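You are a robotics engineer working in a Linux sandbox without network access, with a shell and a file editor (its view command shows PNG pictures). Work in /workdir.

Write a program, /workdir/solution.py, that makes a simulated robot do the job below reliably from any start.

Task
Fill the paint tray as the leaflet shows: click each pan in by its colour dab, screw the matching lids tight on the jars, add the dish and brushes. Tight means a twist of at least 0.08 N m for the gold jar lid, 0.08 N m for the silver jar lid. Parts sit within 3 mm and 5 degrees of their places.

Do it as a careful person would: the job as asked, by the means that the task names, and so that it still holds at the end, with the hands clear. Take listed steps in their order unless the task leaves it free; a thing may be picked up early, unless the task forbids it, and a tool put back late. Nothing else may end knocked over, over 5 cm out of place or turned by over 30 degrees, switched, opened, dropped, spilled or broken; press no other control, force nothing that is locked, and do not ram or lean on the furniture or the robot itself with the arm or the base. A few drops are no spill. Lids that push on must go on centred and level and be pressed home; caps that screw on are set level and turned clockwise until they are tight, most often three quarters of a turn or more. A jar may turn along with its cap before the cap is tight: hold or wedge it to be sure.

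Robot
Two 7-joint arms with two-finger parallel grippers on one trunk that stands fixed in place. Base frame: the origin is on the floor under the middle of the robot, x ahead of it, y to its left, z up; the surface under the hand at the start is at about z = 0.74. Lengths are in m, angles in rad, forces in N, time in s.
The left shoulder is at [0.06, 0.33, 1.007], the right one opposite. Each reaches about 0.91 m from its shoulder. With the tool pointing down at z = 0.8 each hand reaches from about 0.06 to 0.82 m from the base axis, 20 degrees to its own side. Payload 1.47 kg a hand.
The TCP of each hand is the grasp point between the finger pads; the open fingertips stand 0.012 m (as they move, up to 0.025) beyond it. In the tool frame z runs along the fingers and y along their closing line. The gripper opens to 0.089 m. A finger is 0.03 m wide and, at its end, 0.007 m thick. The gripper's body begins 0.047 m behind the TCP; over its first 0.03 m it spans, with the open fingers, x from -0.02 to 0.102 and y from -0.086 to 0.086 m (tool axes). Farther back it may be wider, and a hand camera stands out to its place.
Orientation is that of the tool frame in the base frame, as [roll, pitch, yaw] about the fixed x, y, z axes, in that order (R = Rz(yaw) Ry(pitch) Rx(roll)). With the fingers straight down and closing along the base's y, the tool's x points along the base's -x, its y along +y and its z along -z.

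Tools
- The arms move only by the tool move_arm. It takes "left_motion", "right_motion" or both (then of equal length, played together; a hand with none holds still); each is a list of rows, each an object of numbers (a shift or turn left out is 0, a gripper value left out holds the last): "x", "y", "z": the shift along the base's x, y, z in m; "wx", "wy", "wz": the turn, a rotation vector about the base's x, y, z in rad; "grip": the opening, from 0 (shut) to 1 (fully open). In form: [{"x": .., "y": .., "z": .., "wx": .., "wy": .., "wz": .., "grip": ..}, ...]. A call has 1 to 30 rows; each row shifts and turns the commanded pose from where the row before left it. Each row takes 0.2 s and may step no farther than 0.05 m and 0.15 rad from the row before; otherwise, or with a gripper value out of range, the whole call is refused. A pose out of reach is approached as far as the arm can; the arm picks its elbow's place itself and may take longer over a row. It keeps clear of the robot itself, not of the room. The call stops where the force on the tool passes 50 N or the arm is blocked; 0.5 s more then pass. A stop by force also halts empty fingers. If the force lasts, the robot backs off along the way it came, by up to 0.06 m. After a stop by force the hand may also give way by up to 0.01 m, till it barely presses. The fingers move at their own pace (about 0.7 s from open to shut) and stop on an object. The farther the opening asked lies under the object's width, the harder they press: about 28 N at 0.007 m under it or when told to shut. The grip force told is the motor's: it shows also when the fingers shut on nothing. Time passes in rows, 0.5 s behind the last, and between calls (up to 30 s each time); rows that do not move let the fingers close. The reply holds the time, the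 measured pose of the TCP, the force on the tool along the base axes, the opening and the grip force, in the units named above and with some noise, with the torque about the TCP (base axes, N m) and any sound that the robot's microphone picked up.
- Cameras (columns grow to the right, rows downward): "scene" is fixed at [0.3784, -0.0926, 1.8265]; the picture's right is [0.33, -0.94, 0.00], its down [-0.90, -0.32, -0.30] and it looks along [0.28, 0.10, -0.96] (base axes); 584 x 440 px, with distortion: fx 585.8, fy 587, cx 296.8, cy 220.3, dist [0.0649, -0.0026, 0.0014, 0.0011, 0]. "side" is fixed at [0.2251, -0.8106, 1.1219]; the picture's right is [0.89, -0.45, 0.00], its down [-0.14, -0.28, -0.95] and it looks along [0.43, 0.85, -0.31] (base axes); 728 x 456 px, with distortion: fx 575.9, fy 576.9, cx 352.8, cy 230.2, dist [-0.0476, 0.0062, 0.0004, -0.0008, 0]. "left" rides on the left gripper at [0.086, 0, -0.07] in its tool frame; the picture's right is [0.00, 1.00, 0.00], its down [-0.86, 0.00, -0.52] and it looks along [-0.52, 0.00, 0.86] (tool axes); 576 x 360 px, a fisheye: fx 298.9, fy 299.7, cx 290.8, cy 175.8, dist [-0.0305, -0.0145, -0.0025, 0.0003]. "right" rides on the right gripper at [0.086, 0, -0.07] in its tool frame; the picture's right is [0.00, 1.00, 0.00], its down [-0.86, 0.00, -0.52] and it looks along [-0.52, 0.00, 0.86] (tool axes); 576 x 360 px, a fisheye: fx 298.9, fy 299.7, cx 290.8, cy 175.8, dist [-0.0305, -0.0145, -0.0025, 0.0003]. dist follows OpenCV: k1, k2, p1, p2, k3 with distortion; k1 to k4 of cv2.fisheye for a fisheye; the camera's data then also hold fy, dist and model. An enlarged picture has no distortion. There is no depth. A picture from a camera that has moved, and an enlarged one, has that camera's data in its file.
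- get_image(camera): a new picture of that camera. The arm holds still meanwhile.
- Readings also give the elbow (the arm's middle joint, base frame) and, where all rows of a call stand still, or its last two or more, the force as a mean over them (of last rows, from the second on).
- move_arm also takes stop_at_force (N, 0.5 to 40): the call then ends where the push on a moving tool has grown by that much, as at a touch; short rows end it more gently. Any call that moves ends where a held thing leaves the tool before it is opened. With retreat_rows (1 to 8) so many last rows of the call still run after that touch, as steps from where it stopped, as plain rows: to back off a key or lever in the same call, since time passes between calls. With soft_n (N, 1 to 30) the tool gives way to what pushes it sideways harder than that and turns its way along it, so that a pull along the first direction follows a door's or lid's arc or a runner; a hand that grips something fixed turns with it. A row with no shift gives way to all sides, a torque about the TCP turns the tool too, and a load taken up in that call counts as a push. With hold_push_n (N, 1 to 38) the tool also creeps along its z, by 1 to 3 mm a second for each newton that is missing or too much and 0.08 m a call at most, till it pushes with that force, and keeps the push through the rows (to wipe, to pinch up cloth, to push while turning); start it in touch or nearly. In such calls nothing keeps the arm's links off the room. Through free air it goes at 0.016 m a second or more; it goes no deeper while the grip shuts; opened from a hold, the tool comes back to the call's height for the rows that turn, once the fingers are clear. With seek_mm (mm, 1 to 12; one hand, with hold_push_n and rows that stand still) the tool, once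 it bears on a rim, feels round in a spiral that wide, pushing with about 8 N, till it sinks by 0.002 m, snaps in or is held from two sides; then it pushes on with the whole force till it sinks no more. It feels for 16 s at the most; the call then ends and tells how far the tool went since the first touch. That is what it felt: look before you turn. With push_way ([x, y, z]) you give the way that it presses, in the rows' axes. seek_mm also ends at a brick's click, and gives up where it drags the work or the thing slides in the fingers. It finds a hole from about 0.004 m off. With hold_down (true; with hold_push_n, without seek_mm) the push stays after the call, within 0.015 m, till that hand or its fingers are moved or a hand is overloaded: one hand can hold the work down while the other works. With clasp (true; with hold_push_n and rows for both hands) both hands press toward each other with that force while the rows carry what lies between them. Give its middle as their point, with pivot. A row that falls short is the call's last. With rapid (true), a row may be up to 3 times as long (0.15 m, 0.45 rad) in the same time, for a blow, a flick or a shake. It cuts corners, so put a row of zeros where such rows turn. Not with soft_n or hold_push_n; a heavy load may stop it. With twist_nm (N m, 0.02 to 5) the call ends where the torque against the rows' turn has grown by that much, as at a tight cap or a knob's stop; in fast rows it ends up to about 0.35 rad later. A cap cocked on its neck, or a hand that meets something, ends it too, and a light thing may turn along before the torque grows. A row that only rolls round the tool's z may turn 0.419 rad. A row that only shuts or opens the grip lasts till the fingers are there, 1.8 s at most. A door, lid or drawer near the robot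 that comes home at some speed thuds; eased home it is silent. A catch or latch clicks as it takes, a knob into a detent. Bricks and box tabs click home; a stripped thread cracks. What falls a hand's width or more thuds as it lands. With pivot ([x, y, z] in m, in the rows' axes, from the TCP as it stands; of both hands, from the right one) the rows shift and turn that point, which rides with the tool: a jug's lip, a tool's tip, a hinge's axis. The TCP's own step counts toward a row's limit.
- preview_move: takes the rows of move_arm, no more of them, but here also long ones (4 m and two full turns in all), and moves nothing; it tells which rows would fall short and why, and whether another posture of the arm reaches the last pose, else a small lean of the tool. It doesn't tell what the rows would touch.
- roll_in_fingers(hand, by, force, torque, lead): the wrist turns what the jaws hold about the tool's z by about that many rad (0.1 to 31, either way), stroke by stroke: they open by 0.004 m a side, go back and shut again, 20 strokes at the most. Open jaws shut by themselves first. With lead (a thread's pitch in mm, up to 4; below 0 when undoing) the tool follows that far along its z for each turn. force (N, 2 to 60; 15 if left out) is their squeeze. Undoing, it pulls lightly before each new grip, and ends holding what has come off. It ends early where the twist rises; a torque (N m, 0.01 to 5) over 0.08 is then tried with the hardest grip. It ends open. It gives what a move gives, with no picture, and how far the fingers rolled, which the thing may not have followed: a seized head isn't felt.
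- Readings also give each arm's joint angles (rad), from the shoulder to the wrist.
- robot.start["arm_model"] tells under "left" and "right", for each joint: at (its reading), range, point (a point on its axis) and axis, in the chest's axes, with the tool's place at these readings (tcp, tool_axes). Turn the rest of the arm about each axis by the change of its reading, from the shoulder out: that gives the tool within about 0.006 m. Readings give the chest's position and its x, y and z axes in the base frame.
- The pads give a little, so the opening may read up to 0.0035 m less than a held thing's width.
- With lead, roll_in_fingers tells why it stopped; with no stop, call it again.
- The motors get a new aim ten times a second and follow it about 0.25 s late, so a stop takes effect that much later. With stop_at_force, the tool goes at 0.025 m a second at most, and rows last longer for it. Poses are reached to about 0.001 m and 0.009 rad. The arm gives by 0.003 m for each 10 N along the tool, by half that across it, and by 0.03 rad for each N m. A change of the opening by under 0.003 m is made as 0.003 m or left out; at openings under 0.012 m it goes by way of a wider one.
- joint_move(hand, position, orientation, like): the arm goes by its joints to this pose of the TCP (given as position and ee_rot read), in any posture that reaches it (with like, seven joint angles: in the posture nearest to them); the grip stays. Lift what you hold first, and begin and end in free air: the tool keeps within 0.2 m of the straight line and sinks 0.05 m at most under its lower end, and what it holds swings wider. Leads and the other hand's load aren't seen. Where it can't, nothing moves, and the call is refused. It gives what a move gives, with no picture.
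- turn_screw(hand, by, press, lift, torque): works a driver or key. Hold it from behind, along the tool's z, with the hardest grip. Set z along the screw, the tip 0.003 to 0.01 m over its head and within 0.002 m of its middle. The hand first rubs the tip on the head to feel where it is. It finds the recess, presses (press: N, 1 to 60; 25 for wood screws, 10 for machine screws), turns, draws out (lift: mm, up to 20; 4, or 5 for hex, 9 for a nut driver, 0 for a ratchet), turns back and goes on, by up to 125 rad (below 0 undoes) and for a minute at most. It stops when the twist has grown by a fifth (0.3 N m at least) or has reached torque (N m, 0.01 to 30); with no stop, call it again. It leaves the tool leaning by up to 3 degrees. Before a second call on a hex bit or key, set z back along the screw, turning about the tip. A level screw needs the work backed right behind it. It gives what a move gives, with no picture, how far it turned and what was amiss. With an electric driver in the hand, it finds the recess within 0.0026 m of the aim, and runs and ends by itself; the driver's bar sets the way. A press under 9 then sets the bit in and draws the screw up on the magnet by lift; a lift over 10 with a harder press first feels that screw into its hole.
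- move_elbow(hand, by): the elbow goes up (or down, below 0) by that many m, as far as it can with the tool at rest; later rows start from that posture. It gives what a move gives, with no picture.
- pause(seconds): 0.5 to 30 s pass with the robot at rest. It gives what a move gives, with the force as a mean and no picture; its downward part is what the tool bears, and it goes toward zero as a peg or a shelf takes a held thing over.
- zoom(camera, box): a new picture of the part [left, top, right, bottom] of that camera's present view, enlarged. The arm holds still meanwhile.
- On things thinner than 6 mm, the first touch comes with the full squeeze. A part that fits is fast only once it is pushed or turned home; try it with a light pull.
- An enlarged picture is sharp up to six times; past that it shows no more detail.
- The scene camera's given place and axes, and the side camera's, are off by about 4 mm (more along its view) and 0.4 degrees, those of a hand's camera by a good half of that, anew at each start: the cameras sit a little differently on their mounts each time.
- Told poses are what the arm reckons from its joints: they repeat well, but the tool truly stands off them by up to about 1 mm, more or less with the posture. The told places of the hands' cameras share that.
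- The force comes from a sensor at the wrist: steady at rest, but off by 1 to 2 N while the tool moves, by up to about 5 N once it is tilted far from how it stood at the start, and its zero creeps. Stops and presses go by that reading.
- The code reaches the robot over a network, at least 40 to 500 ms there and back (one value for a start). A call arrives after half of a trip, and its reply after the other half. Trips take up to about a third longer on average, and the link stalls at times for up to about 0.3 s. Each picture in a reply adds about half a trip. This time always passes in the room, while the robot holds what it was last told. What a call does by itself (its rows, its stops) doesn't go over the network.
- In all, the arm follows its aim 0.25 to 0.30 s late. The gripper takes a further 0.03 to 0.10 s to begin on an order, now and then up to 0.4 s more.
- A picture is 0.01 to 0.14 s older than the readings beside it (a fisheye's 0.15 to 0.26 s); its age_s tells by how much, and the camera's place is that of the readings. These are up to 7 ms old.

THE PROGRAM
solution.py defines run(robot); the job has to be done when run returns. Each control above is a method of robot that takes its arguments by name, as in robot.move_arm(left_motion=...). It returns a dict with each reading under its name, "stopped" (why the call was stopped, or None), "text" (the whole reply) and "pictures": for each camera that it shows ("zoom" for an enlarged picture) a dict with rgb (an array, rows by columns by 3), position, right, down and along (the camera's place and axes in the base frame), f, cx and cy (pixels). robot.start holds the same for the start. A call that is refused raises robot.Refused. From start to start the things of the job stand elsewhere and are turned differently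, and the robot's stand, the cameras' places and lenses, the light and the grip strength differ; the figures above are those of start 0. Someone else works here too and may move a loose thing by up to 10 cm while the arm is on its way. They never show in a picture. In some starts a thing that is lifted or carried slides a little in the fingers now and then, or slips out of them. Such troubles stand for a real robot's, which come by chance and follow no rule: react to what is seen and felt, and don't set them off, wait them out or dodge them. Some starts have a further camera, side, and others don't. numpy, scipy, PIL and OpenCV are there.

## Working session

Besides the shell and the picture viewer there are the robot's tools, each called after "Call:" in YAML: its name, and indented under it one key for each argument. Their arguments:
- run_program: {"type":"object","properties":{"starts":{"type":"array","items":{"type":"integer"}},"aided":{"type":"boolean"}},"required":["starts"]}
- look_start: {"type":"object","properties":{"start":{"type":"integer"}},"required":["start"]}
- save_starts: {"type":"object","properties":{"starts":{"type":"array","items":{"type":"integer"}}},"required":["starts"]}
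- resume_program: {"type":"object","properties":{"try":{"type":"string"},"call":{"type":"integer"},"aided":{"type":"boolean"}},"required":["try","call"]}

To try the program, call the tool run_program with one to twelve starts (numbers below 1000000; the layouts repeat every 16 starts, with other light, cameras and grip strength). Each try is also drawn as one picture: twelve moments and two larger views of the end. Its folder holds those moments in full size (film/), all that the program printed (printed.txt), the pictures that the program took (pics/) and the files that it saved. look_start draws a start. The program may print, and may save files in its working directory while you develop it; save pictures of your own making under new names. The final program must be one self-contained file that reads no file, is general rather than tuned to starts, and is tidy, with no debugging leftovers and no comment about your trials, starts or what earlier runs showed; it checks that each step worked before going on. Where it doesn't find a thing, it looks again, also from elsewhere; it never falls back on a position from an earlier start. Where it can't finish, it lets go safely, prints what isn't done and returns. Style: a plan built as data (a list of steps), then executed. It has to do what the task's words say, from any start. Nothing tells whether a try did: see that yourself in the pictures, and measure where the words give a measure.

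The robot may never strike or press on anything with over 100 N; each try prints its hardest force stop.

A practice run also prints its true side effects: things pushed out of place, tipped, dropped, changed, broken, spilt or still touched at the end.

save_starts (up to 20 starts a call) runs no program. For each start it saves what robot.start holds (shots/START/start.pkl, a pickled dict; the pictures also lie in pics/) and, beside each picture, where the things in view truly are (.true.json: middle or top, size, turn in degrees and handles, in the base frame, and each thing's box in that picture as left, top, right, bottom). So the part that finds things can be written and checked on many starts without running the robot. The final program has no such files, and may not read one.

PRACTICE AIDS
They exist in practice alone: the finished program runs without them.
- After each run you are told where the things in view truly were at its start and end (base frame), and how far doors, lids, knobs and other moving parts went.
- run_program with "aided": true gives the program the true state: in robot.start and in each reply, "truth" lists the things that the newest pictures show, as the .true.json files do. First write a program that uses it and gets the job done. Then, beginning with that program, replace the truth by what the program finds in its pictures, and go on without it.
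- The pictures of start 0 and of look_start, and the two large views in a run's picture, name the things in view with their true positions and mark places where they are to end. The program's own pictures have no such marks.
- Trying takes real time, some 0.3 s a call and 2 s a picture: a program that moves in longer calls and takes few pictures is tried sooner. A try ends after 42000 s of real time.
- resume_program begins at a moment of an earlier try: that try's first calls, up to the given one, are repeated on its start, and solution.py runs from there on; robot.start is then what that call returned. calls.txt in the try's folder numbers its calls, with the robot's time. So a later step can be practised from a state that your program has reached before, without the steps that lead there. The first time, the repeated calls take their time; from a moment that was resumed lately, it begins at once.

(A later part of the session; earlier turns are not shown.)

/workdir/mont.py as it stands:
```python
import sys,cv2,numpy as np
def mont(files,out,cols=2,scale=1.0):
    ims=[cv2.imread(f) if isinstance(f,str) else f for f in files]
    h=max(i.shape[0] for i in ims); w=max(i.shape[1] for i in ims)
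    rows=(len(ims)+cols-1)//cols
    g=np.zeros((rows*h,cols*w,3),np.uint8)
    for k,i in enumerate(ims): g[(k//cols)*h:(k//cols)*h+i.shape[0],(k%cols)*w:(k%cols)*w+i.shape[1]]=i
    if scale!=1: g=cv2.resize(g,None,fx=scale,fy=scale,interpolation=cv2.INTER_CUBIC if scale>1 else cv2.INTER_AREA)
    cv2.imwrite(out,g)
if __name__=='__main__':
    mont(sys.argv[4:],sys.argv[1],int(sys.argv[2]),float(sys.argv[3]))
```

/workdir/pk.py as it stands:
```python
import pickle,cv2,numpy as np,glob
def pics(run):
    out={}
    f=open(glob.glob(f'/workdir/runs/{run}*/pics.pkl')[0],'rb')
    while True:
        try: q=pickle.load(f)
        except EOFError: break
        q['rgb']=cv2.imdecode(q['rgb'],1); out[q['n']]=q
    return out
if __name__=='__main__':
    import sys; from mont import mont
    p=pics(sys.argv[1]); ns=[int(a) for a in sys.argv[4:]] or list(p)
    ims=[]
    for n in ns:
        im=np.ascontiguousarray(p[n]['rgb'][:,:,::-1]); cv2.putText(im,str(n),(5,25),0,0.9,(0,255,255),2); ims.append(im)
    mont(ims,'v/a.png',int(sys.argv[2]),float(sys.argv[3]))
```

```bash
cd /workdir; cat src/e_track.py src/f_plan.py
```

```text
# ---------------------------------------------------------------- parts that have gone astray

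Overview = namedtuple("Overview", "view tray loose placed")
SEARCH_HEIGHTS = (0.004, 0.064)  # between which the middle of such a part may lie
NEUTRAL = 0.4  # the evidence of an edge that speaks neither for nor against a pose


def tray_changes(now, then, added):
    """How much each pixel of the tray differs between two overviews. `added` lists the pose,
    kind and colour of the parts that were placed between them."""
    view = now.view
    inside = silhouette(view, [now.tray(TRAY_BODY)], 2)
    window = ndimage.find_objects(inside)[0]
    spots = level_grid(TABLE)[window]
    spots = view.camera.p + (spots - view.camera.p) * (1 - (FLOOR + 4 * MM) / (view.camera.p[2] - TABLE))
    before = then.view.read(then.view.project((then.tray * now.tray.inv())(spots)))
    before *= np.median((view.smooth[window] + 1) / (before + 1), (0, 1))
    for pose, kind, colour in added:
        inside[silhouette(view, [pose(kind.corners)], 3) > 0] = 0
    for pose, kind, colour in added:
        if kind is PAN:
            paint = silhouette(view, [pose(prism(rect(0, 0, 13, 24), 10.5))])
            inside |= paint
            before[ndimage.maximum_filter(paint, 5)[window] > 0] = colour
    gaps = [colour_gap(view.smooth[window], np.roll(before, shift, (0, 1))) for shift in grid(*[range(-1, 2)] * 2)]
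    changes = np.zeros(inside.shape, np.float32)
    changes[window] = np.clip(np.min(gaps, 0) / 0.12 - 0.6, 0, 1)
    return changes * inside


def blobs(evidence, kind, hint, count=3):
    """Spots of an overview about which evidence of a part gathers, the likeliest first."""
    points = level_grid(TABLE)
    density = cv2.GaussianBlur(evidence, (0, 0), min(8.0, kind.size[:2].mean() / MM / 4))
    nearness = 0.5 + 0.5 * np.exp(-np.linalg.norm((points - hint)[..., :2], axis=2) / 0.08)
    for _ in range(count):
        peak = np.unravel_index((np.minimum(density, 0.6) * nearness + 0.01 * density).argmax(), density.shape)
        near = np.linalg.norm(points - points[peak], axis=2) < np.linalg.norm(kind.size)
        if density[peak] > 0.06:
            labels = ndimage.label((density > 0.3 * density[peak]) & near)[0]
            yield points[labels == labels[peak]].mean(0)
            density[ndimage.maximum_filter(labels == labels[peak], 11)] = 0


class EdgeMap:
    """The edges of a view by direction and place, finely and in coarse cells. Those of known things are neutral."""

    def __init__(self, view, known, cell, spot):
        scale = view.data["f"] / np.linalg.norm(spot - view.camera.p)
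        self.view, self.cell = view, max(1, round(cell * scale))
        gain = (view.smooth.mean(2, keepdims=True) + 25) ** -0.5
        gx, gy = (cv2.Sobel(view.smooth, cv2.CV_32F, dx, 1 - dx, ksize=1) * gain for dx in (1, 0))
        slopes = np.array([np.sqrt(((gx * np.cos(a) + gy * np.sin(a)) ** 2).mean(2)) for a in np.arange(8) * np.pi / 8])
        fine = np.clip((slopes - np.roll(slopes, 4, 0)) / EDGE_STRENGTH - 0.4, 0, 1)
        ridge = slopes >= 0.8 * ndimage.maximum_filter(slopes, (1, 5, 5))
        spoken_for = np.zeros(fine.shape, bool)
        for parts, pose in known:
            spoken_for[self.cells(Outline(view, parts, pose, step=0.5 * MM), pose)] = True
        width = 2 * round(0.8 * MM * scale) + 1
        fine = np.where(ndimage.maximum_filter(spoken_for, (3, width, width), mode="wrap"), NEUTRAL, 1) * fine * ridge
        self.fine = ndimage.maximum_filter(fine, (1, 3, 3)) - NEUTRAL
        coarse = ndimage.uniform_filter(ndimage.maximum_filter(fine, (1, self.cell + 2, self.cell + 2)), (1, self.cell, self.cell))
        coarse = np.where(silhouette(view, view.blind, 4), 0, coarse - NEUTRAL)
        self.coarse = coarse[:, self.cell // 2::self.cell, self.cell // 2::self.cell].astype(np.float32)

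    @staticmethod
    def cells(outline, pose):
        """Direction, row and column of each point of an outline."""
        uv, normal, _ = outline.place(pose)
        return (np.round(np.arctan2(normal[:, 1], normal[:, 0]) / np.pi * 8).astype(int) % 8, *uv.round().astype(int).T[::-1])

    def evidence(self, parts, pose):
        outline = Outline(self.view, parts, pose, step=0.7 * MM)
        return (self.fine[self.cells(outline, pose)] * outline.weight).sum() * 0.7 * MM

    def rough_evidence(self, parts, pose, moves, step):
        """The evidence for a pose after each of some moves, which are given in pixels."""
        outline = Outline(self.view, parts, pose, step=step)
        if len(outline.points) == 0:
            return 0.0
        moves = (moves / self.cell).round().astype(int)
        reach = np.abs(moves).max() + 1
        padded = np.pad(self.coarse, ((0, 0), (reach, reach), (reach, reach)))
        windows = np.lib.stride_tricks.sliding_window_view(padded, (2 * reach, 2 * reach), (1, 2))
        way, row, column = self.cells(outline, pose)
        total = np.tensordot(outline.weight, windows[way, row // self.cell, column // self.cell], 1)
        return total[moves[:, 1] + reach, moves[:, 0] + reach] * step


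def attitudes(kind):
    """Rotations that cover all the ways in which a part may lie."""
    if kind is BRUSH:
        angles = grid(np.arange(0, 360, 5), (-18, -12, -6, 0, 6, 12, 18), [0])
    else:
        ups = [(tilt, spin) for tilt in range(0, 181, 18)
               for spin in np.arange(0, 360 / kind.turns, 90 / max(1, round(5 * np.sin(np.radians(tilt)))))]
        angles = [(yaw, tilt, spin) for tilt, spin in ups if spin == 0 or (tilt % 180 and not kind.round)
                  for yaw in range(0, 360 if tilt % 180 else 360 // kind.turns, 15)]
    return Rot.from_euler("ZYZ", angles, degrees=True).as_matrix()


def plain(kind, pose):
    """The same pose, with a round part spun so that its y axis is level."""
    axis, middle = pose.R[:, 0 if kind is BRUSH else 2], pose(kind.middle)
    y = unit(np.cross(UP, axis) + [0, 1e-9, 0])
    R = np.c_[axis, y, np.cross(axis, y)] if kind is BRUSH else np.c_[np.cross(y, axis), y, axis] if kind.round else pose.R
    return Pose(middle - R @ kind.middle, R)


def paint_shown(views, pose):
    """How plainly the face of a pan that a pose has on top shows paint: by its shade against the white
    walls, or by the ledge that the cake makes along the edges toward the camera."""
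    signs, weights = [0.1], [0.5]
    for view in views:
        sight = unit(pose.inv()(view.camera.p) - PAN.size[2] * UP)
        for k in range(4):
            out, along = heading(k * np.pi / 2), heading((k + 1) * np.pi / 2)
            depth, length = PAN.size[k % 2] / 2, PAN.size[1 - k % 2] / 2
            if sight[2] > 0.12 and sight @ out > 0.15:
                across = np.linspace(-min(2.2 * MM, 7 * MM * sight @ out), min(2.2 * MM, 1.4 * depth * sight[2]), 23)
                points = grid(np.linspace(-0.7, 0.7, 15) * length, across) @ [along, unit(np.cross(sight, along))]
                uv = view.project(pose(points + depth * out + PAN_RIM * UP)).reshape(15, 23, 2)
                profile = np.log(np.median(view.read(uv, sharp=True), 0) + 20)
                ledge = (np.abs(np.diff(profile, axis=0)).sum(0) - np.abs(profile[-1] - profile[0])).mean()
                signs.append(min(ledge, 0.4) + 0.6 * max(0.0, (profile[0] - profile[-1]).max() - 0.58))
                weights.append((sight @ out * sight[2] * length / MM) ** 2)
    return np.average(signs, weights=weights)


def hollow_shown(views, pose):
    """How plainly the face of a lid that a pose has underneath shows a rim round a hollow."""
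    signs, weights = [0.18], [0.02]
    for view in views:
        facing = -unit(pose.inv()(view.camera.p))[2]
        if facing > 0.15:
            rim, inside = (view.read(view.project(pose(prism(circle(diameter), 0))), sharp=True) for diameter in (33.4, 27))
            signs.append(np.median(np.abs(np.log((rim + 20) / (inside + 20)))))
            weights.append(facing ** 2)
    return np.average(signs, weights=weights)


def find_in_space(views, kind, low, high, known, room):
    """The pose of a part that lies anyhow near the line between two points, and the evidence for it.
    room(points) tells how far points are from everything else."""
    radius = np.linalg.norm(kind.size) / 2
    cell, span, centre = np.clip(radius / 10, 1.8 * MM, 2.8 * MM), 12 * MM + radius / 4, (low + high) / 2
    maps = [EdgeMap(view, known, cell, centre) for view in views]
    candidates = []
    for share in (1 / 6, 1 / 2, 5 / 6):
        anchor, line = low + (high - low) * share, np.arange(-span, span, cell)
        shifts = grid(line, line, np.arange(-1 / 6, 1 / 6, cell / (high - low)[2])) @ [[1, 0, 0], [0, 1, 0], high - low]
        moves = [view.project(anchor + shifts) - view.project(anchor) for view in views]
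        for R in attitudes(kind):
            pose = Pose(anchor - R @ kind.middle, R)
            above = shifts[:, 2] > TABLE - cell - pose(kind.corners)[:, 2].min()
            if above.any():
                scores = above * sum(m.rough_evidence(kind.parts, pose, d, 1.3 * cell) + 1 for m, d in zip(maps, moves))
                candidates.append((scores.max(), pose.shifted(shifts[scores.argmax()])))

    def refined(pose, reaches):
        pose = plain(kind, fit(views, kind.parts, pose, FREE, reaches, step=cell / 1.5)[0])
        amiss = max(0.0, abs(room(pose(kind.skin))) / MM - 1.5)
        return sum(m.evidence(kind.parts, pose) for m in maps) / len(maps) / radius - min(0.15 * amiss, 0.8), pose

    def best(found, count):
        return [pose for _, pose in sorted(found, key=lambda item: -item[0])[:count]]

    poses = best([refined(pose, (cell / MM * 1.3, 1.2)) for pose in best(candidates, 50)], 6)
    flips = [Pose(kind.middle) * Pose.twist(np.pi * turn) * Pose(-kind.middle) for turn in (0 * FREE[0], FREE[3], FREE[5])]
    score, pose = max((refined(pose * flip, (2, 1, 0.6)) for pose in poses for flip in flips), key=lambda item: item[0])
    shown = {PAN: paint_shown, LID: hollow_shown}.get(kind)
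    turned_over = pose * Pose(kind.parts[0].corners[:, 2].max() * UP, FLIP)
    if shown and shown(views, pose) < shown(views, turned_over):
        pose = refined(turned_over, (1.5, 1, 0.6))[1]
    return pose, score


# ---------------------------------------------------------------- the plan

Step = namedtuple("Step", "action name kind place shade after")  # shade: a colour, or the dab that shows it

PAN_NAMES = "white yellow orange red pink purple blue teal green brown grey black".split()
METALS = {"gold": (170, 130, 35), "silver": (150, 150, 150)}
LID_SEAT, CRADLE_SEAT = 25.2, 6.3
DAB_FACE = prism(grid((-6, -3, 0, 3, 6), (-2, 0, 2)), 0)


def on_tray(x, y, z=0.0):
    return Pose(np.array([x, y, z]) * MM)


def make_plan():
    """The leaflet's steps, in its order."""
    plan = [Step("click", f"{name} pan", PAN, on_tray(*well), on_tray(*dab), None)
            for name, well, dab in zip(PAN_NAMES, WELLS, DABS)]
    plan += [Step("seat", f"{metal} jar", JAR, on_tray(*SOCKETS[metal]), METALS[metal], None) for metal in METALS]
    plan += [Step("screw", f"{metal} lid", LID, on_tray(*SOCKETS[metal], LID_SEAT), METALS[metal], f"{metal} jar")
             for metal in METALS]
    plan += [Step("seat", "dish", DISH, on_tray(*DISH_FRAME), None, None)]
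    plan += [Step("seat", f"{name} brush", BRUSH, on_tray(*cradle, CRADLE_SEAT), None, None)
             for name, cradle in zip(("first", "second"), CRADLES)]
    return plan


# ---------------------------------------------------------------- grips

# hold: the tool's pose on the part; rest: its pose over a spot on which it sets the part down;
# spin: a turn of a round part that is taken for none; upright: whether the part can be placed so
Grip = namedtuple("Grip", "hold rest width cost upright spin slack", defaults=(False, Pose(), 6 * MM))


def spans(kind):
    """Headings of the hand on a part, and the part's width between the fingers at each."""
    count = {LID: 12, BRUSH: 2}.get(kind, 4)
    return [(2 * np.pi * k / count, kind.size[0 if count == 4 and k % 2 else 1]) for k in range(count)]


def make_grips(kind):
    """Ways to hold an upright part. A leaning hand reaches farther, but only to fetch the part nearer."""
    grips = []
    for yaw, width in spans(kind):
        ahead, aside = heading(yaw), heading(yaw + np.pi / 2)
        cost = 0.0 if width == kind.size[1] else 1.0
        for shift in (0, 3 * MM, -3 * MM) if kind is PAN else (0,):
            hold = tool_pose(shift * ahead + kind.tips * UP, yaw)
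            grips.append(Grip(hold, hold, width, cost + abs(shift) * 10, True))
        if kind is BRUSH:
            for lean in (-0.25, -0.12, 0.12, 0.25):
                spin = Pose(kind.middle) * Pose.twist(lean * FREE[3]) * Pose(-kind.middle)
                grips.append(Grip(hold, hold, width, cost + 3 * abs(lean), True, spin))
            continue
        for lean in np.arange(0.15, 1.0, 0.1):
            tips = min(10.5, 17.5 * np.sin(lean)) * MM * ahead + max(kind.tips, (1.5 + 15 * np.sin(lean)) * MM) * UP
            hold = tool_pose(tips, yaw, -lean * aside)
            grips.append(Grip(hold, hold, width, cost / 2 + 4 * lean))
    return grips


GRIPS = {kind: make_grips(kind) for kind in (PAN, JAR, LID, DISH, BRUSH)}
WALL_GRIPS = [tool_pose(np.array([x, y, 2.5]) * MM, yaw + k * np.pi) for k in (0, 1) for x, y, yaw in
              ((98, -96.5, 0), (-57, 96.5, 0), (-151.5, 21, np.pi / 2), (151.5, -5, np.pi / 2))]


def righting_turns(kind, up):
    """For a part with a direction up: the tool's axes on it, its width there, the tool's lean at
    setting it down again, and a cost that counts the quarter turns still to be made after that."""
    ways = [(heading(yaw - np.pi / 2), width) for yaw, width in spans(kind)]
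    ways += [(k * UP, kind.size[2]) for k in (-1, 1) if kind in (PAN, LID, DISH)]
    for across, width in ways:
        if abs(across @ up) > 0.55:
            continue
        down = unit(across * (across @ up) - up)
        sides = [heading(k * np.pi / 2) for k in range(4)] if across[2] else [k * np.cross(UP, across) for k in (-1, 1)]
        faces = [(UP, 0)] * (not across[2]) + ([(side, 1) for side in sides] + [(-UP, 2)] * (not across[2])) * (kind is not BRUSH)
        for lean in (0, 0.2, -0.2, 0.4, -0.4, 0.6, 0.8, 1.0):
            R = np.c_[np.cross(across, down), across, down] @ Rot.from_rotvec([0, lean, 0]).as_matrix()
            for face, left in faces:
                flat = np.arctan2(face @ R[:, 0], -face @ R[:, 2])
                for tilt in {min(abs(flat), t) for t in ((0, 0.08) if left or kind is BRUSH else (0, 0.2, 0.45))}:
                    last = flat - np.sign(flat) * tilt
                    if -0.62 < last < 0.7:
                        yield R, width, last, 10 * left + 4 * tilt + abs(lean) + abs(last) + 3 * abs(across @ up)


def righting_grips(kind, up):
    """Grips that bring a part which lies anyhow to lie upright, or nearer to that; the best first."""
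    options = []
    for R, width, lean, cost in righting_turns(kind, up):
        core = (kind.core - kind.middle) @ R
        low, high = core.min(0), core.max(0)
        tips = grid(np.arange(low[0] - 9 * MM, high[0] + 9.5 * MM, 3 * MM), [0],
                    np.arange(low[2] + 2 * MM, high[2] + 4 * MM, 1.5 * MM))
        pinched = (np.abs(core[:, 0] - tips[:, :1]) < 14 * MM) & (core[:, 2] < tips[:, 2:] - MM)
        share = pinched.sum(1) / pinched.sum(1).max()
        aside = np.abs(pinched @ core[:, 0]) / (pinched.sum(1) + 1e-9)
        rest = tool_pose((0, 0, 0), 0.0, (0, -lean, 0))
        part = ((kind.corners - kind.middle) @ R @ rest.R[2]).min() - tips @ rest.R[2]
        drop = np.maximum(0, part - rest(hand_points(width, 0))[:, 2].min() + 1.5 * MM)
        costs = cost + 8 * np.maximum(0, 0.55 - share) + aside / 0.015 + drop / (4 * MM)
        options += [(costs[k], R, width, tips[k], rest, drop[k] - part[k])
                    for k in np.flatnonzero((share > 0.18) & (drop < 0.014))]
    for cost, R, width, tips, rest, height in sorted(options, key=lambda option: option[0]):
        hold = Pose(kind.middle + R @ (tips - TIP * UP), R)
        rest = rest.shifted((rest.R @ tips) * [1, 1, 0] + height * UP)
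        yield Grip(hold, rest, width, cost, slack=3.5 * MM)


# ---------------------------------------------------------------- the bench

class Bench:
    """What is known of the table, and which ways of working it allows."""

    def __init__(self, plan, arms):
        self.plan, self.arms = plan, arms
        self.tray = None
        self.lying = {}  # the poses of loose parts, by name
        self.astray = {}  # for parts that may lie anyhow, where they were last known to be
        self.placed = set()
        self.colours, self.fixtures = {}, {}
        self.reference = None  # the latest overview with no part astray
        self.failures = []  # poses of a tool at which something went wrong

    # -- what is where

    def missing(self, lying):
        return [step for step in self.plan if not any(step.name in known for known in (lying, self.astray, self.placed))]

    def take_in(self, view):
        """Reads a view from above; returns its overview and, in the tray's frame, the loose parts and the fixtures."""
        tray, support = find_tray(view)
        if support < 0.45:
            raise Trouble("the tray is not in sight")
        sightings, fixtures, loose = find_parts(view, tray)
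        lying = {}
        for kind in GRIPS:
            steps = [step for step in self.missing({}) if step.kind is kind]
            seen = [sighting for sighting in sightings if sighting.kind is kind]
            if not steps or not seen:
                continue
            colours = np.array([view.colour(sighting.pose(kind.face)) for sighting in seen])
            cost = np.zeros((len(steps), len(seen))) + [0.4 * (1 - s.score) + 0.01 * s.pose.p[0] for s in seen]
            for row, step in zip(cost, steps):
                if step.shade is not None:
                    shade = view.colour(tray(step.shade(DAB_FACE))) if kind is PAN else step.shade
                    row += np.nan_to_num(colour_gap(shade, colours), nan=0.5)
                if step.name in self.lying:
                    row -= [0.1 * (np.linalg.norm(s.pose.p - self.lying[step.name].p) < 0.025) for s in seen]
            for i, j in zip(*linear_sum_assignment(cost)):
                if cost[i, j] < 0.7:
                    lying[steps[i].name] = tray.inv() * seen[j].pose
                    self.colours.setdefault(steps[i].name, colours[j])
        fixtures = {name: tray.inv()(body) for name, body in fixtures.items() if name == "leaflet" or name not in self.fixtures}
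        return Overview(view, tray, loose, set(self.placed)), lying, fixtures

    def adopt(self, lying, fixtures):
        self.lying = {name: self.tray * pose for name, pose in lying.items()}
        self.fixtures.update({name: Solid(self.tray(body)) for name, body in fixtures.items()})

    def clues(self, step, overview, compare):
        """Stretches of an overview's lines of sight on which it shows something that is not accounted for."""
        view, into = overview.view, overview.tray * self.tray.inv()
        known = [pose(kind.corners) for pose, kind in self.parts(step)] + [s.corners for s in self.fixtures.values()]
        evidence = overview.loose & ~silhouette(view, map(into, known), 6).astype(bool)
        evidence = (evidence & ~ndimage.binary_propagation(fringe(view), mask=evidence)).astype(np.float32)
        if compare and self.reference:
            added = [(overview.tray * other.place, other.kind, self.colours.get(other.name, 0))
                     for other in self.plan if other.name in self.placed - self.reference.placed]
            evidence += tray_changes(overview, self.reference, added)
        for spot in blobs(evidence, step.kind, self.astray[step.name]):
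            yield into.inv()([view.lift(spot, TABLE + height) for height in SEARCH_HEIGHTS])

    def parts(self, but=None):
        """Pose and kind of each part whose whereabouts are known."""
        return [(self.tray * step.place if step.name in self.placed else self.lying[step.name], step.kind)
                for step in self.plan if step is not but and (step.name in self.placed or step.name in self.lying)]

    def bodies(self, but=None):
        return [pose(kind.corners) for pose, kind in self.parts(but)]

    def places(self, step):
        """A step's place on the tray, in each of the turns that look the same."""
        return [step.place * Pose.flat(0, 0, 0, 2 * np.pi * k / step.kind.turns) for k in range(step.kind.turns)]

    def in_place(self, step, pose):
        """Whether a part at a pose is in its place, or at least ready to be fastened there."""
        errors = [(self.tray * place).inv() * pose for place in self.places(step)]
        return any(np.hypot(*error.p[:2]) < 2 * MM and error.p[2] < (7 if step.kind is LID else 2) * MM and error.lean < 0.08
                   and (step.kind.round or abs(error.yaw) < 0.06) for error in errors)

    # -- room to work

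    def clear_level(self):
        """A level above everything but the leaflet."""
        return max([TABLE + FLOOR + 14 * MM] + [body[:, 2].max() for body in self.bodies()]) + 7 * MM

    def room(self, points, but=None, tray=True):
        """How far some points are from the nearest obstacle."""
        obstacles = [(pose, kind.solid) for pose, kind in self.parts(but) if np.linalg.norm(pose.p - points[0]) < 0.2]
        obstacles += [(Pose(), solid) for solid in self.fixtures.values()] + [(self.tray, TRAY_BLOCKS)] * tray
        strays = [np.linalg.norm(points - self.astray[step.name], axis=1).min() - step.kind.size[1] / 2
                  for step in self.plan if but and step is not but and step.name in self.astray]
        return min([0.1, *strays] + [solid.clearance(pose.inv()(points)) for pose, solid in obstacles])

    def strain(self, arm, tool, width, slack, step, tray=True):
        """A cost for bringing a hand down to a pose; infinite if it cannot get there."""
        if not (arm.reaches(tool) and arm.reaches(on_approach(tool, TABLE + 0.11))):
            return np.inf
        points = tool(hand_points(width, slack))
        if points[:, 2].min() < TABLE + MM or (room := self.room(points, step, tray)) < 0.8 * MM:
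            return np.inf
        failures = sum(np.linalg.norm(tool.p - other.p) < 5 * MM and np.trace(tool.R @ other.R.T) > 2.95 for other in self.failures)
        return (0.05 * arm.roll_at(tool) ** 2 + 2 * max(0.0, 1 - room / (4 * MM)) + 0.3 * (not arm.reaches(tool, 0.01))
                + 3 * arm.straightens(tool) + 0.6 * failures)

    def ways_to_take(self, step, pose):
        """Cost, arm and grip of each way to take an upright part, the best first."""
        ways = [(grip.cost + self.strain(arm, pose * grip.spin * grip.hold, grip.width, grip.slack, step), arm, grip)
                for arm in self.arms for grip in GRIPS[step.kind]]
        return sorted((way for way in ways if way[0] < np.inf), key=lambda way: way[0])

    def way_to_place(self, step, arm, grip):
        """The cost of placing a part with a grip, and the best of its like-looking places on the tray."""
        return min(((self.strain(arm, self.tray * place * grip.hold, grip.width, 4 * MM, step, False), place)
                    for place in self.places(step)), key=lambda way: way[0]) if grip.upright else (np.inf, None)

    def direct_way(self, step, pose):
        """The best arm, grip and place for bringing a part from a pose to the tray in one go, if any."""
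        best = (np.inf, None)
        for cost, arm, grip in self.ways_to_take(step, pose):
            if cost < best[0]:
                strain, place = self.way_to_place(step, arm, grip)
                if cost + strain < best[0]:
                    best = (cost + strain, (arm, grip, place))
        return best[1]

    def way_to_right(self, step, pose):
        """The best arm and grip for taking up a part that lies anyhow."""
        best = (np.inf, None)
        for grip in righting_grips(step.kind, pose.R[2]):
            if grip.cost >= best[0]:
                break
            tool = pose * grip.hold
            for arm in self.arms:
                cost = grip.cost + self.strain(arm, tool, grip.width, grip.slack, step)
                if cost < best[0] and all(self.room(on_approach(tool, tool.p[2] + rise)(hand_points(grip.width, grip.slack)), step) > 0
                                          for rise in (8 * MM, 16 * MM)):
                    best = (cost, (arm, grip))
        if best[1] is None:
            raise Trouble(f"no hand can get at the {step.name}")
        return best[1]

    def free_spot(self, step, arm, grip, start, onward):
        """A pose on the open table where an arm can set a part down; onward, one to place it from."""
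        goal, half = (self.tray * step.place).p, np.linalg.norm(step.kind.size[:2]) / 2
        spots = sorted(grid(np.arange(0.35, 0.76, 0.02), np.arange(-0.5, 0.5, 0.02), [TABLE]),
                       key=lambda spot: np.linalg.norm(spot - start) + np.linalg.norm(spot - goal) * (1.3 if onward else 0.3))
        yaw, lean = yaw_and_lean(grip.rest.R)
        rolls = (0.8, -0.8, 1.4, -1.4) if np.linalg.norm(lean) > 0.5 else (0, 0.8, -0.8, 1.6, -1.6)
        for margin in (0.03, 0.012):
            for spot in spots:
                if self.room(spot[None] + 5 * MM * UP, step) < min(half, 0.04) + margin:
                    continue
                for pose in (Pose.flat(*spot, arm.bearing(spot) + roll - yaw) for roll in rolls):
                    body = (pose * grip.rest * grip.hold.inv())(step.kind.skin)
                    if (self.strain(arm, pose * grip.rest, grip.width, 6 * MM, step) < 0.3 and body[:, 0].min() > 0.32
                            and self.room(body, step) > margin and (not onward or self.direct_way(step, pose))):
                        return pose
        raise Trouble(f"there is no free spot for the {step.name}")

    def workable(self, tray, spare):
        """Whether each open place of the tray at a pose is in some arm's reach and off the leaflet."""
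        for step in self.plan:
            spot = (tray * step.place).p
            if step.name not in self.placed:
                if not any(arm.reaches(tool_pose((*spot[:2], TABLE + 0.085), arm.bearing(spot)), spare) for arm in self.arms):
                    return False
                if "leaflet" in self.fixtures and self.fixtures["leaflet"].clearance(np.array([[*spot[:2], TABLE]])) < 0.055:
                    return False
        return True

    def tray_shift(self):
        """A short way to slide the tray that makes it workable and keeps it off other things."""
        others = [pose(kind.corners) for pose, kind in self.parts() if pose.p[2] < TABLE + FLOOR - 2 * MM]
        others = np.vstack(others + [solid.corners for solid in self.fixtures.values()] + [[0, 0, 0]])

        def cost(shift):
            swept = footprint(np.vstack([self.tray(TRAY_BODY), self.tray(TRAY_BODY) + shift]))
            return np.linalg.norm(shift) + 3 * max(0.0, 0.015 - outside(swept, others).min())

        shifts = grid(np.arange(-0.2, 0.001, 0.01), np.arange(-0.15, 0.151, 0.01), [0])
        for shift in sorted(shifts, key=cost):
            if (self.tray(TRAY_BODY) + shift)[:, 0].min() > 0.28 and self.workable(self.tray.shifted(shift), 0.008):
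                return shift
        raise Trouble("there is no room to bring the tray within reach")
```

```bash
cd /workdir; cat ctx.sh lg.sh ed.py; ls runs | tail -5; ls runs/030; for d in runs/030/*/; do echo "== $d"; cut -c1-150 $d/printed.txt; done
```

```text
#!/bin/bash
# ctx.sh run pattern before after
grep -vE "pic scene" runs/$1/log.txt | grep -m${5:-1} -B$3 -A$4 -E "$2" | grep -v " pic " | sed -E 's/j7 [-0-9.]+ el [0-9.]+//; s/ +/ /g; s/move //; s/\((left|right) hand\)//; s/ moved / /' | cut -c1-${W:-175}
#!/bin/bash
# lg.sh run from to [max]
awk "/$2/{f=1} /$3/{if(f&&g)exit} f{print; g=1}" runs/$1/log.txt | grep -vE "pic scene|find_tray |n=[12] +\[" | sed -E 's/j7 [-0-9.]+ el [0-9.]+//; s/ +/ /g; s/move //; s/\((left|right) hand\)//' | cut -c1-170 | head -${4:-40}
def sub(f,a,b,n=1):
    f='/workdir/src/'+f; s=open(f).read(); assert s.count(a)>=1,(f,a); open(f,'w').write(s.replace(a,b,n))
030_start30
030_start31
030_start32
030_start34
030_start35
== runs/030/*/ls: cannot access 'runs/030': No such file or directory
cut: 'runs/030/*//printed.txt': No such file or directory
```

```bash
cd /workdir; for d in runs/030_*/; do echo "== $d"; cut -c1-150 $d/printed.txt; done
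```

```text
== runs/030_start20/
yellow pan: the yellow pan has slid in the fingers
pink pan: the pink pan has slid in the fingers
grey pan: the grey pan has slid in the fingers
silver lid: the silver lid cannot be brought to its place from where it is
dish: the dish has slid in the fingers
dish: it slipped out of the right hand
dish: it slipped out of the right hand
The tray is filled.
== runs/030_start23/
dish: the dish does not go into its place
The tray is filled.
== runs/030_start24/
The tray is filled.
== runs/030_start25/
yellow pan: the yellow pan has slid in the fingers
yellow pan: it slipped out of the left hand
red pan: the red pan is not where it was
grey pan: the grey pan has slid in the fingers
dish: the dish does not go into its place
second brush: it slipped out of the right hand
second brush: the fingers did not close on the second brush as they should
The tray is filled.
== runs/030_start29/
white pan: the fingers did not close on the white pan as they should
last look: not seen in place: white pan
The tray is filled.
== runs/030_start30/
white pan: the white pan has slid in the fingers
yellow pan: the yellow pan has slid in the fingers
pink pan: the pink pan has slid in the fingers
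dish: the dish has slid in the fingers
dish: it slipped out of the right hand
first brush: it slipped out of the right hand
The tray is filled.
== runs/030_start31/
white pan: the white pan is not where it was
white pan: the white pan has slid in the fingers
yellow pan: the yellow pan has slid in the fingers
black pan: the black pan has slid in the fingers
the tray is not in sight
silver jar: it slipped out of the left hand
the tray is not in sight
first brush: the first brush cannot be brought to its place from where it is
the tray is not in sight
second brush: the second brush cannot be brought to its place from where it is
the tray is not in sight
The tray is filled.
== runs/030_start32/
silver jar: the silver jar cannot be brought to its place from where it is
dish: the right hand did not arrive (it fell short)
dish: the dish does not go into its place
The tray is filled.
== runs/030_start34/
white pan: the white pan is not where it was
The tray is filled.
== runs/030_start35/
white pan: the fingers did not get hold of the tray's wall
yellow pan: the yellow pan has slid in the fingers
yellow pan: the yellow pan has slid in the fingers
yellow pan: it slipped out of the left hand
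yellow pan: the yellow pan cannot be brought to its place from where it is
orange pan: the orange pan has slid in the fingers
brown pan: the brown pan has slid in the fingers
grey pan: the grey pan has slid in the fingers
silver jar: the silver jar has slid in the fingers
first brush: it slipped out of the right hand
second brush: the second brush does not sit right
Not done: second brush
```

```bash
cd /workdir; ./ctx.sh 030_start29 "did not close" 14 30; echo ......; ./ctx.sh 030_start29 "last look" 40 40
```

```text
 fit find_tray_near <585.9 -197.2 758.3|-177.1 0.0> 0.92
 fit find_tray_near <585.3 -197.4 756.0|-177.1 0.0> 0.36
 c31 65.9 r n=12 [0.6036, -0.1498, 0.8653] [-1.878 0.005] F [0.3, -0.3, -0.4] w 0.0888 0.1 
 fit find_tray_near <583.6 -198.1 757.8|-177.1 0.0> 0.83
 fit find_tray_near <584.0 -197.8 756.0|-177.1 0.0> 0.48
mount right <-0.1 0.4 2.8|0.0 0.0> tray <584.3 -196.4 756.0|-177.1 0.0>
TAKE white pan right grip<-3.0 0.0 29.0|0.0 180.0> w30 c0.0 rest
 c33 73.6 r n=29 [0.455, 0.2542, 0.8058] [1.873 0.003] F [0.4, -0.2, -0.3] w 0.0424 0.1 
 fit locate <454.1 259.4 740.0|107.0 0.0> 0.70
 c35 75.0 r n=2 [0.455, 0.2556, 0.8057] [1.873 0.003] F [0.1, -0.2, -0.2] w 0.0424 0.1 
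 c36 77.7 r n=10 stop_=4 [0.4549, 0.2556, 0.7684] [1.864 0.002] F [0.3, 0.1, -0.6] w 0.0424 0.0 
 c37 79.0 r n=1 [0.4548, 0.2556, 0.7686] [1.864 0.002] F [0.3, 0.2, -0.6] w 0.0 22.3 
PRINT white pan: the fingers did not close on the white pan as they should
RECOVER
 c38 80.2 r n=3 [0.4548, 0.2556, 0.7686] [1.864 0.002] F [0.2, 0.1, -0.6] w 0.0 22.6 
 c39 81.3 r n=1 [0.4548, 0.2556, 0.7686] [1.864 0.002] F [0.3, 0.1, -0.7] w 0.008 0.1 
 c40 82.6 r n=3 [0.4542, 0.2561, 0.7984] [1.864 0.002] F [0.3, 0.1, -0.5] w 0.008 0.0 
PERFORM white pan
SURVEY
 c41 88.7 r n=27 [0.22, -0.5191, 1.0763] [0.503 0.002] F [0.1, -0.1, -0.6] w 0.008 0.1 
 fit find_tray <585.1 -196.6 756.0|-176.5 0.0> 0.97
 c51 97.9 r n=14 [0.5364, -0.2075, 0.9056] [0.251 0.004] F [0.5, -0.1, -0.5] w 0.0883 0.1 
 fit find_tray_near <583.7 -196.6 756.0|-177.1 0.0> 0.93
 fit find_tray_near <583.7 -196.6 756.0|-177.1 0.0> 0.93
clues [[475.0, 353.0]] hint [454. 259. 740.]
 c53 102.3 r n=14 [0.2201, -0.5203, 1.0753] [0.503 0.003] F [0.0, 0.2, -0.5] w 0.0883 0.0 
 c54 105.9 l n=14 [0.4787, 0.3476, 0.8538] [-1.859 0. ] F [-0.1, -0.3, 0.1] w 0.0888 0.0 
 c56 110.0 l n=16 [0.4787, 0.3493, 0.8542] [0.045 0.002] F [0.2, -0.4, -0.4] w 0.0888 0.0 
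 c58 114.1 l n=16 [0.4786, 0.3484, 0.8541] [1.941 0.002] F [0.0, -0.1, 0.0] w 0.0888 0.0 
inspect white pan -> (<473.8 355.6 740.7|-66.6 7.1> 6.1010) [23s]
RIGHT white pan <473.8 355.6 740.7|-66.6 7.1>
way_to_right white pan -> (left grip<2.7 0.0 27.9|0.0 172.9> w30 c0.2 rest<2.7 0.0 28.0|0.0 172.9>) 
free_spot white pan -> <470.0 360.0 740.0|4.2 0.0> 
TAKE white pan left grip<2.7 0.0 27.9|0.0 172.9> w30 c0.2 rest<2.7 0.0 28.0|0.0 172.9>
 c60 130.4 l n=25 [0.4767, 0.3504, 0.8061] [-1.159 0.009] F [-0.2, -0.2, -0.1] w 0.0371 0.0 
 c61 131.4 l n=2 [0.4768, 0.3505, 0.8063] [-1.157 0.009] F [0.0, -0.1, -0.1] w 0.0371 0.1 
 c62 134.1 l n=10 stop_=4 [0.4764, 0.3504, 0.7682] [-1.162 0.012] F [-0.1, -0.3, -0.1] w 0.0371 0.0 
 c63 135.2 l n=1 [0.4765, 0.3505, 0.7684] [-1.162 0.012] F [0.4, -0.2, -0.3] w 0.0301 28.0 
 c64 136.7 l n=4 stop_=12 [0.4763, 0.351, 0.7833] [-1.162 0.012] F [0.0, -0.1, -0.4] w 0.0301 28.1 
......
 fit sits_right <654.1 -185.5 756.0|-176.6 0.0> <-0.1 0.0 0.0|0.5 0.0> 0.99
sits_right -> True 
 fit sits_right <628.0 -186.8 756.0|-177.0 0.0> <0.0 -0.0 0.0|0.1 0.0> 0.64
sits_right -> True 
 fit sits_right <602.4 -188.0 756.0|-176.8 0.0> <-0.3 -0.1 0.0|0.3 0.0> 0.85
sits_right -> True 
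 fit sits_right <576.0 -189.6 756.0|-176.8 0.0> <0.1 0.1 0.0|0.3 0.0> 0.63
sits_right -> True 
 fit sits_right <532.6 -245.4 756.0|-177.1 0.0> <-0.6 -0.3 0.0|0.0 0.0> 0.79
sits_right -> True 
 fit sits_right <469.9 -248.7 756.0|-177.8 0.0> <-0.8 -0.1 0.0|-0.7 0.0> 0.58
sits_right -> True 
 fit sits_right <531.9 -245.5 781.2|-177.1 0.0> <0.0 -0.2 0.0|-0.0 0.0> 0.62
sits_right -> True 
 fit sits_right <469.3 -249.1 781.2|-177.1 0.0> <-0.2 0.3 0.0|-0.0 0.0> 0.82
sits_right -> True 
 fit sits_right <484.8 -160.4 756.0|-177.4 0.0> <-0.1 0.4 0.0|-0.3 0.0> 0.88
sits_right -> True 
 fit sits_right <633.2 -142.4 762.3|-177.1 0.0> <-1.4 -0.1 0.0|-0.0 0.0> 0.79
sits_right -> True 
 fit sits_right <630.7 -112.4 762.3|-177.2 0.0> <-0.4 -0.2 0.0|-0.1 0.0> 0.55
sits_right -> True 
 c592 1095.7 r n=14 [0.5989, -0.243, 0.8847] [1.763 0. ] F [0.9, -0.5, 0.6] w 0.0888 0.1 
 fit find_tray_near <584.6 -195.3 756.5|-177.3 0.0> 0.90
 fit find_tray_near <584.6 -195.4 756.0|-177.3 0.0> 0.89
 fit sits_right <708.6 -237.7 756.0|-177.4 0.0> <0.1 0.1 0.0|-0.0 0.0> 0.35
sits_right -> False 
 fit sits_right <683.4 -238.9 756.0|-177.3 0.0> <-0.7 0.0 0.0|0.0 0.0> 0.47
sits_right -> True 
 fit sits_right <706.2 -183.7 756.0|-176.6 0.0> <-0.1 -0.1 0.0|0.7 0.0> 0.62
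sits_right -> True 
 fit sits_right <680.7 -184.9 756.0|-177.3 0.0> <-0.6 -0.1 0.0|0.1 0.0> 0.75
sits_right -> True 
 c594 1102.0 r n=25 [0.5735, -0.1467, 0.8847] [-1.259 0.005] F [1.4, -0.5, 0.8] w 0.0888 0.1 
 fit find_tray_near <584.7 -195.5 756.3|-177.2 0.0> 0.87
 fit find_tray_near <584.7 -195.5 756.0|-177.2 0.0> 0.87
 fit sits_right <708.8 -237.5 756.0|-177.2 0.0> <0.0 0.0 0.0|-0.0 0.0> 0.00
sits_right -> False 
PRINT last look: not seen in place: white pan
RECOVER
 c596 1103.8 r n=3 [0.5736, -0.1472, 0.8848] [-1.259 0.005] F [1.2, -0.5, 0.7] w 0.0888 0.1 
 c597 1104.7 r n=1 [0.5736, -0.1472, 0.8848] [-1.259 0.005] F [1.2, -0.5, 0.7] w 0.0888 0.1 
 c598 1106.0 r n=3 [0.5733, -0.1472, 0.915] [-1.259 0.005] F [1.2, -0.5, 0.4] w 0.0888 0.1 
PERFORM white pan
SURVEY
 c599 1111.4 r n=24 [0.2189, -0.5185, 1.0753] [0.503 0.008] F [0.9, -0.7, 0.7] w 0.0888 0.0 
 fit find_tray <585.1 -195.8 756.0|-176.8 0.0> 0.72
 c609 1119.7 r n=14 [0.5359, -0.2065, 0.9045] [0.251 0.004] F [1.1, -0.4, 0.6] w 0.0888 0.0 
 fit find_tray_near <584.7 -194.8 756.6|-177.3 0.0> 0.89
 fit find_tray_near <584.6 -194.9 756.0|-177.3 0.0> 0.88
clues [[708.0, -244.0], [494.0, -252.0], [680.0, -189.0]] hint [ 709. -238. 756.]
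 c611 1124.6 r n=16 [0.7073, -0.2371, 0.8545] [-1.757 0.005] F [1.0, -0.6, 0.7] w 0.0888 0.2 
 c613 1128.7 r n=16 [0.707, -0.2375, 0.8551] [0.141 0.002] F [1.0, -0.7, 0.9] w 0.0888 0.0 
 c615 1132.8 r n=16 [0.7068, -0.2372, 0.8548] [2.038 0.003] F [0.9, -0.7, 0.5] w 0.0888 0.1 
inspect white pan -> (<708.6 -237.3 765.9|-177.4 179.0> 2.4889) [25s]
RIGHT white pan <708.6 -237.3 765.9|-177.4 179.0>
way_to_right white pan -> (right grip<-2.5 -0.0 -19.5|-180.0 0.9> w30 c20.9 rest<2.5 0.0 30.0|0.0 179.1>) 
free_spot white pan -> <610.0 -360.0 740.0|-3.1 0.0> 
TAKE white pan right grip<-2.5 -0.0 -19.5|-180.0 0.9> w30 c20.9 rest<2.5 0.0 30.0|0.0 179.1>
 c617 1154.9 r n=17 [0.7111, -0.2373, 0.8259] [0.047 0.004] F [1.2, -0.6, 0.6] w 0.0368 0.0 
 c618 1156.0 r n=2 [0.7112, -0.2373, 0.8262] [0.049 0.006] F [1.1, -0.5, 0.6] w 0.0368 0.0 
 c619 1158.8 r n=11 stop_=4 [0.7116, -0.2375, 0.7853] [0.049 0.006] F [0.8, -0.5, 0.6] w 0.0368 0.1 
 c620 1159.9 r n=1 [0.7115, -0.2374, 0.7851] [0.049 0.006] F [0.9, -0.5, 0.8] w 0.0301 27.4 
 c621 1161.4 r n=4 stop_=12 [0.7117, -0.2373, 0.8007] [0.049 0.006] F [0.7, -0.3, 0.6] w 0.0301 27.6 heard: pop
SET_DOWN <610.0 -360.0 740.0|-3.1 0.0>
 c622 1163.8 r n=9 [0.6123, -0.3606, 0.8312] [-0.052 0.015] F [1.1, -0.7, 0.4] w 0.0301 28.0 
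 c623 1167.1 r n=13 stop_=4 [0.6122, -0.3607, 0.7815] [-0.059 0.021] F [1.0, -0.4, 0.8] w 0.0301 28.7 
 c624 1169.6 r n=10 stop_=3 [0.6128, -0.3603, 0.7693] [-0.059 0.021] F [1.1, -0.9, 1.2] w 0.0301 28.1 stop 9 : FORCE
 c625 1170.7 r n=1 [0.6128, -0.3603, 0.7693] [-0.059 0.021] F [1.0, -0.8, 1.0] w 0.0419 0.0 
 c626 1172.0 r n=3 [0.6125, -0.3601, 0.8004] [-0.06 0.023] F [1.0, -0.4, 0.6] w 0.0419 0.0 
SURVEY
 c627 1175.8 r n=16 [0.22, -0.5202, 1.0744] [0.505 0.002] F [1.3, -0.5, 0.7] w 0.0419 0.0 
 fit find_tray <584.8 -196.2 756.0|-176.9 0.0> 0.74
 c637 1184.7 r n=14 [0.5367, -0.2079, 0.9041] [0.253 0.007] F [0.8, -0.9, 1.0] w 0.0888 0.0 
```

```bash
cd /workdir; grep -nE "inspect|RIGHT|PRINT|heard|PERFORM white|sits_right white|locate" runs/030_start29/log.txt | grep -vE "fit locate" | cut -c1-170 | awk 'NR<=14 || /white/ || /pop/' | head -60; ls runs/030_start29 | head -40; cat insp.py
```

```text
1:PERFORM white pan
65:PRINT white pan: the fingers did not close on the white pan as they should
70:PERFORM white pan
95:inspect white pan -> (<473.8 355.6 740.7|-66.6 7.1> 6.1010) [23s]
96:RIGHT white pan <473.8 355.6 740.7|-66.6 7.1>
135:inspect white pan -> (<470.5 360.9 740.8|3.8 4.9> 6.3484) [20s]
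180:  c120 242.9 move r n=4  [0.7068, -0.2377, 0.7922] [0.051 0.042] F [3.2, -0.6, 29.5] w 0.0 22.5 j7 0.2 el 1.17 heard: snap
234:  c156 307.0 move r n=4  [0.6815, -0.2386, 0.7921] [0.051 0.022] F [2.5, -0.1, 19.8] w 0.0 22.2 j7 0.4 el 1.18 heard: snap
289:  c193 372.3 move r n=4  [0.655, -0.2404, 0.7918] [0.051 0.028] F [4.5, 1.7, 30.2] w 0.0 22.0 j7 -0.4 el 1.16 heard: snap
327:  c219 409.8 move r n=4  [0.6303, -0.2418, 0.7922] [0.051 0.024] F [2.8, 0.7, 21.0] w 0.0 21.8 j7 0.1 el 1.23 heard: snap
382:  c256 473.9 move r n=4  [0.6047, -0.2444, 0.7921] [0.051 0.026] F [2.3, -0.4, 28.5] w 0.0 22.4 j7 0.4 el 1.23 heard: snap
417:  c279 506.9 move r n=4  [0.578, -0.245, 0.792] [0.054 0.019] F [2.4, 0.8, 20.5] w 0.0 21.8 j7 0.4 el 1.25 heard: snap
472:  c316 571.9 move r n=4  [0.7039, -0.1834, 0.792] [0.054 0.036] F [2.2, -0.4, 30.0] w 0.0 21.8 j7 0.4 el 1.15 heard: snap
508:  c340 606.4 move r n=4  [0.6788, -0.1861, 0.7923] [0.051 0.038] F [3.5, -0.9, 30.9] w 0.0 22.0 j7 0.5 el 1.17 heard: snap
975:PRINT last look: not seen in place: white pan
980:PERFORM white pan
1004:inspect white pan -> (<708.6 -237.3 765.9|-177.4 179.0> 2.4889) [25s]
1005:RIGHT white pan <708.6 -237.3 765.9|-177.4 179.0>
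1013:  c621 1161.4 move r n=4 stop_=12 [0.7117, -0.2373, 0.8007] [0.049 0.006] F [0.7, -0.3, 0.6] w 0.0301 27.6 j7 -0.2 el 1.15 heard: pop
1043:inspect white pan -> (<610.3 -359.6 740.2|176.5 2.9> 6.0494) [31s]
calls.txt
clue_0052.pkl
clue_0081.pkl
clue_0610.pkl
clue_0638.pkl
film
film.png
insp_0059.pkl
insp_0088.pkl
insp_0616.pkl
insp_0644.pkl
log.txt
pics
pics.pkl
printed.txt
solution.py
state_37.pkl
state_595.pkl
state_673.pkl
from off import *
import glob
def unview(d):
    data=dict(d['data']); data['rgb']=cv2.imdecode(data['rgb'],1)
    v=View(data,Pose(),d['blind']); v.camera=Pose(*d['camera']); return v
def unbench(b):
    B=Bench(make_plan(),[]); B.tray=Pose(*b['tray']); B.lying={k:Pose(*v) for k,v in b['lying'].items()}; B.placed=b['placed']; B.astray=b['astray']; B.colours=b['colours']; B.fixtures={k:Solid(v) for k,v in b['fixtures'].items()}; return B
def load(f):
    d=pickle.load(open(f,'rb')); d['views']=[unview(v) for v in d['views']]; d['bench']=unbench(d['bench']); d['found']=Pose(*d['found']); d['step']=[s for s in d['bench'].plan if s.name==d['name']][0]; return d
def strip(d,pose=None,r=55,k=2,outline=False,label=''):
    pose=pose or d['found']; kind=d['step'].kind
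    ims=[]
    for v in d['views']:
        im=draw(v,[(kind.parts,pose,(0,255,0))] if outline else [],pose(kind.middle),r,k)
        im=cv2.resize(im,(int(2*r*k),int(2*r*k))); ims.append(im)
    im=np.hstack(ims); cv2.putText(im,label,(3,14),0,0.5,(0,255,255),1); return im
if __name__=='__main__':
    fs=sorted(glob.glob('runs/%s*/insp_*.pkl'%sys.argv[1])); cols=int(sys.argv[2]); r=int(sys.argv[3]); k=float(sys.argv[4])
    ims=[]
    for i in map(int,sys.argv[5:]):
        d=load(fs[i]); ims.append(strip(d,r=r,k=k,label='%d %s %.0f %.1f'%(i,d['name'],np.degrees(d['found'].lean),d['score'])))
    mont(ims,'v/a.png',cols,1)
```

```bash
cd /workdir; python3 insp.py 030_start29 1 55 2.2 0 1 2 3; grep -E "inspect|RIGHT|PRINT" runs/030_start29/log.txt | tail -8 | cut -c1-150; cat off.py
```

```text
inspect white pan -> (<473.8 355.6 740.7|-66.6 7.1> 6.1010) [23s]
RIGHT white pan <473.8 355.6 740.7|-66.6 7.1>
inspect white pan -> (<470.5 360.9 740.8|3.8 4.9> 6.3484) [20s]
PRINT last look: not seen in place: white pan
inspect white pan -> (<708.6 -237.3 765.9|-177.4 179.0> 2.4889) [25s]
RIGHT white pan <708.6 -237.3 765.9|-177.4 179.0>
inspect white pan -> (<610.3 -359.6 740.2|176.5 2.9> 6.0494) [31s]
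PRINT The tray is filled.
import sys; sys.path.insert(0,'/workdir')
import glob as _g
exec(''.join(open(f).read() for f in sorted(_g.glob('/workdir/src/[a-g]_*.py')) if 'survey0' not in f))
from pk import pics
from mont import mont
import pickle
class FakeArm:
    def __init__(s,q):
        st=q['state']; h=q['cam']; s.side=h
        s.pose=Pose(st[h+'_position'],Rot.from_euler('xyz',st[h+'_ee_rot']).as_matrix()); s.width=st[h+'_gripper_width']
        q=dict(q,position=q['position']+q.get('offsets',{}).get(h,0))
        s.pose=View(q).told*EYE.inv()
        s.mount=Pose(*q['mounts'][h]) if h in q['mounts'] else Pose()
        s.view=View(q,s.mount,[s.pose(b) for b in finger_bodies(s.width)]); s.view.tool=s.pose
def draw(view,items,centre=None,r=110,k=3):
    im=np.clip(view.rgb,0,255).astype(np.uint8)[:,:,::-1]
    im=np.clip((im/255.)**0.7*255,0,255).astype(np.uint8)
    if centre is None: u0=v0=0
    else:
        u0,v0=np.clip(view.project(centre).astype(int)-r,0,None); im=im[v0:v0+2*r,u0:u0+2*r]
    im=cv2.resize(im,None,fx=k,fy=k,interpolation=cv2.INTER_CUBIC)
    for parts,pose,col in items:
        o=Outline(view,parts,pose,step=0.8*MM)
        for u,v in view.project(pose(o.points)): cv2.circle(im,(int((u-u0+.5)*k),int((v-v0+.5)*k)),1,col,-1)
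    return im
def fmt(x): return '<%.2f %.2f %.2f|%.1f %.1f>' % (*(x.p / MM), np.degrees(x.yaw), np.degrees(x.lean))
```

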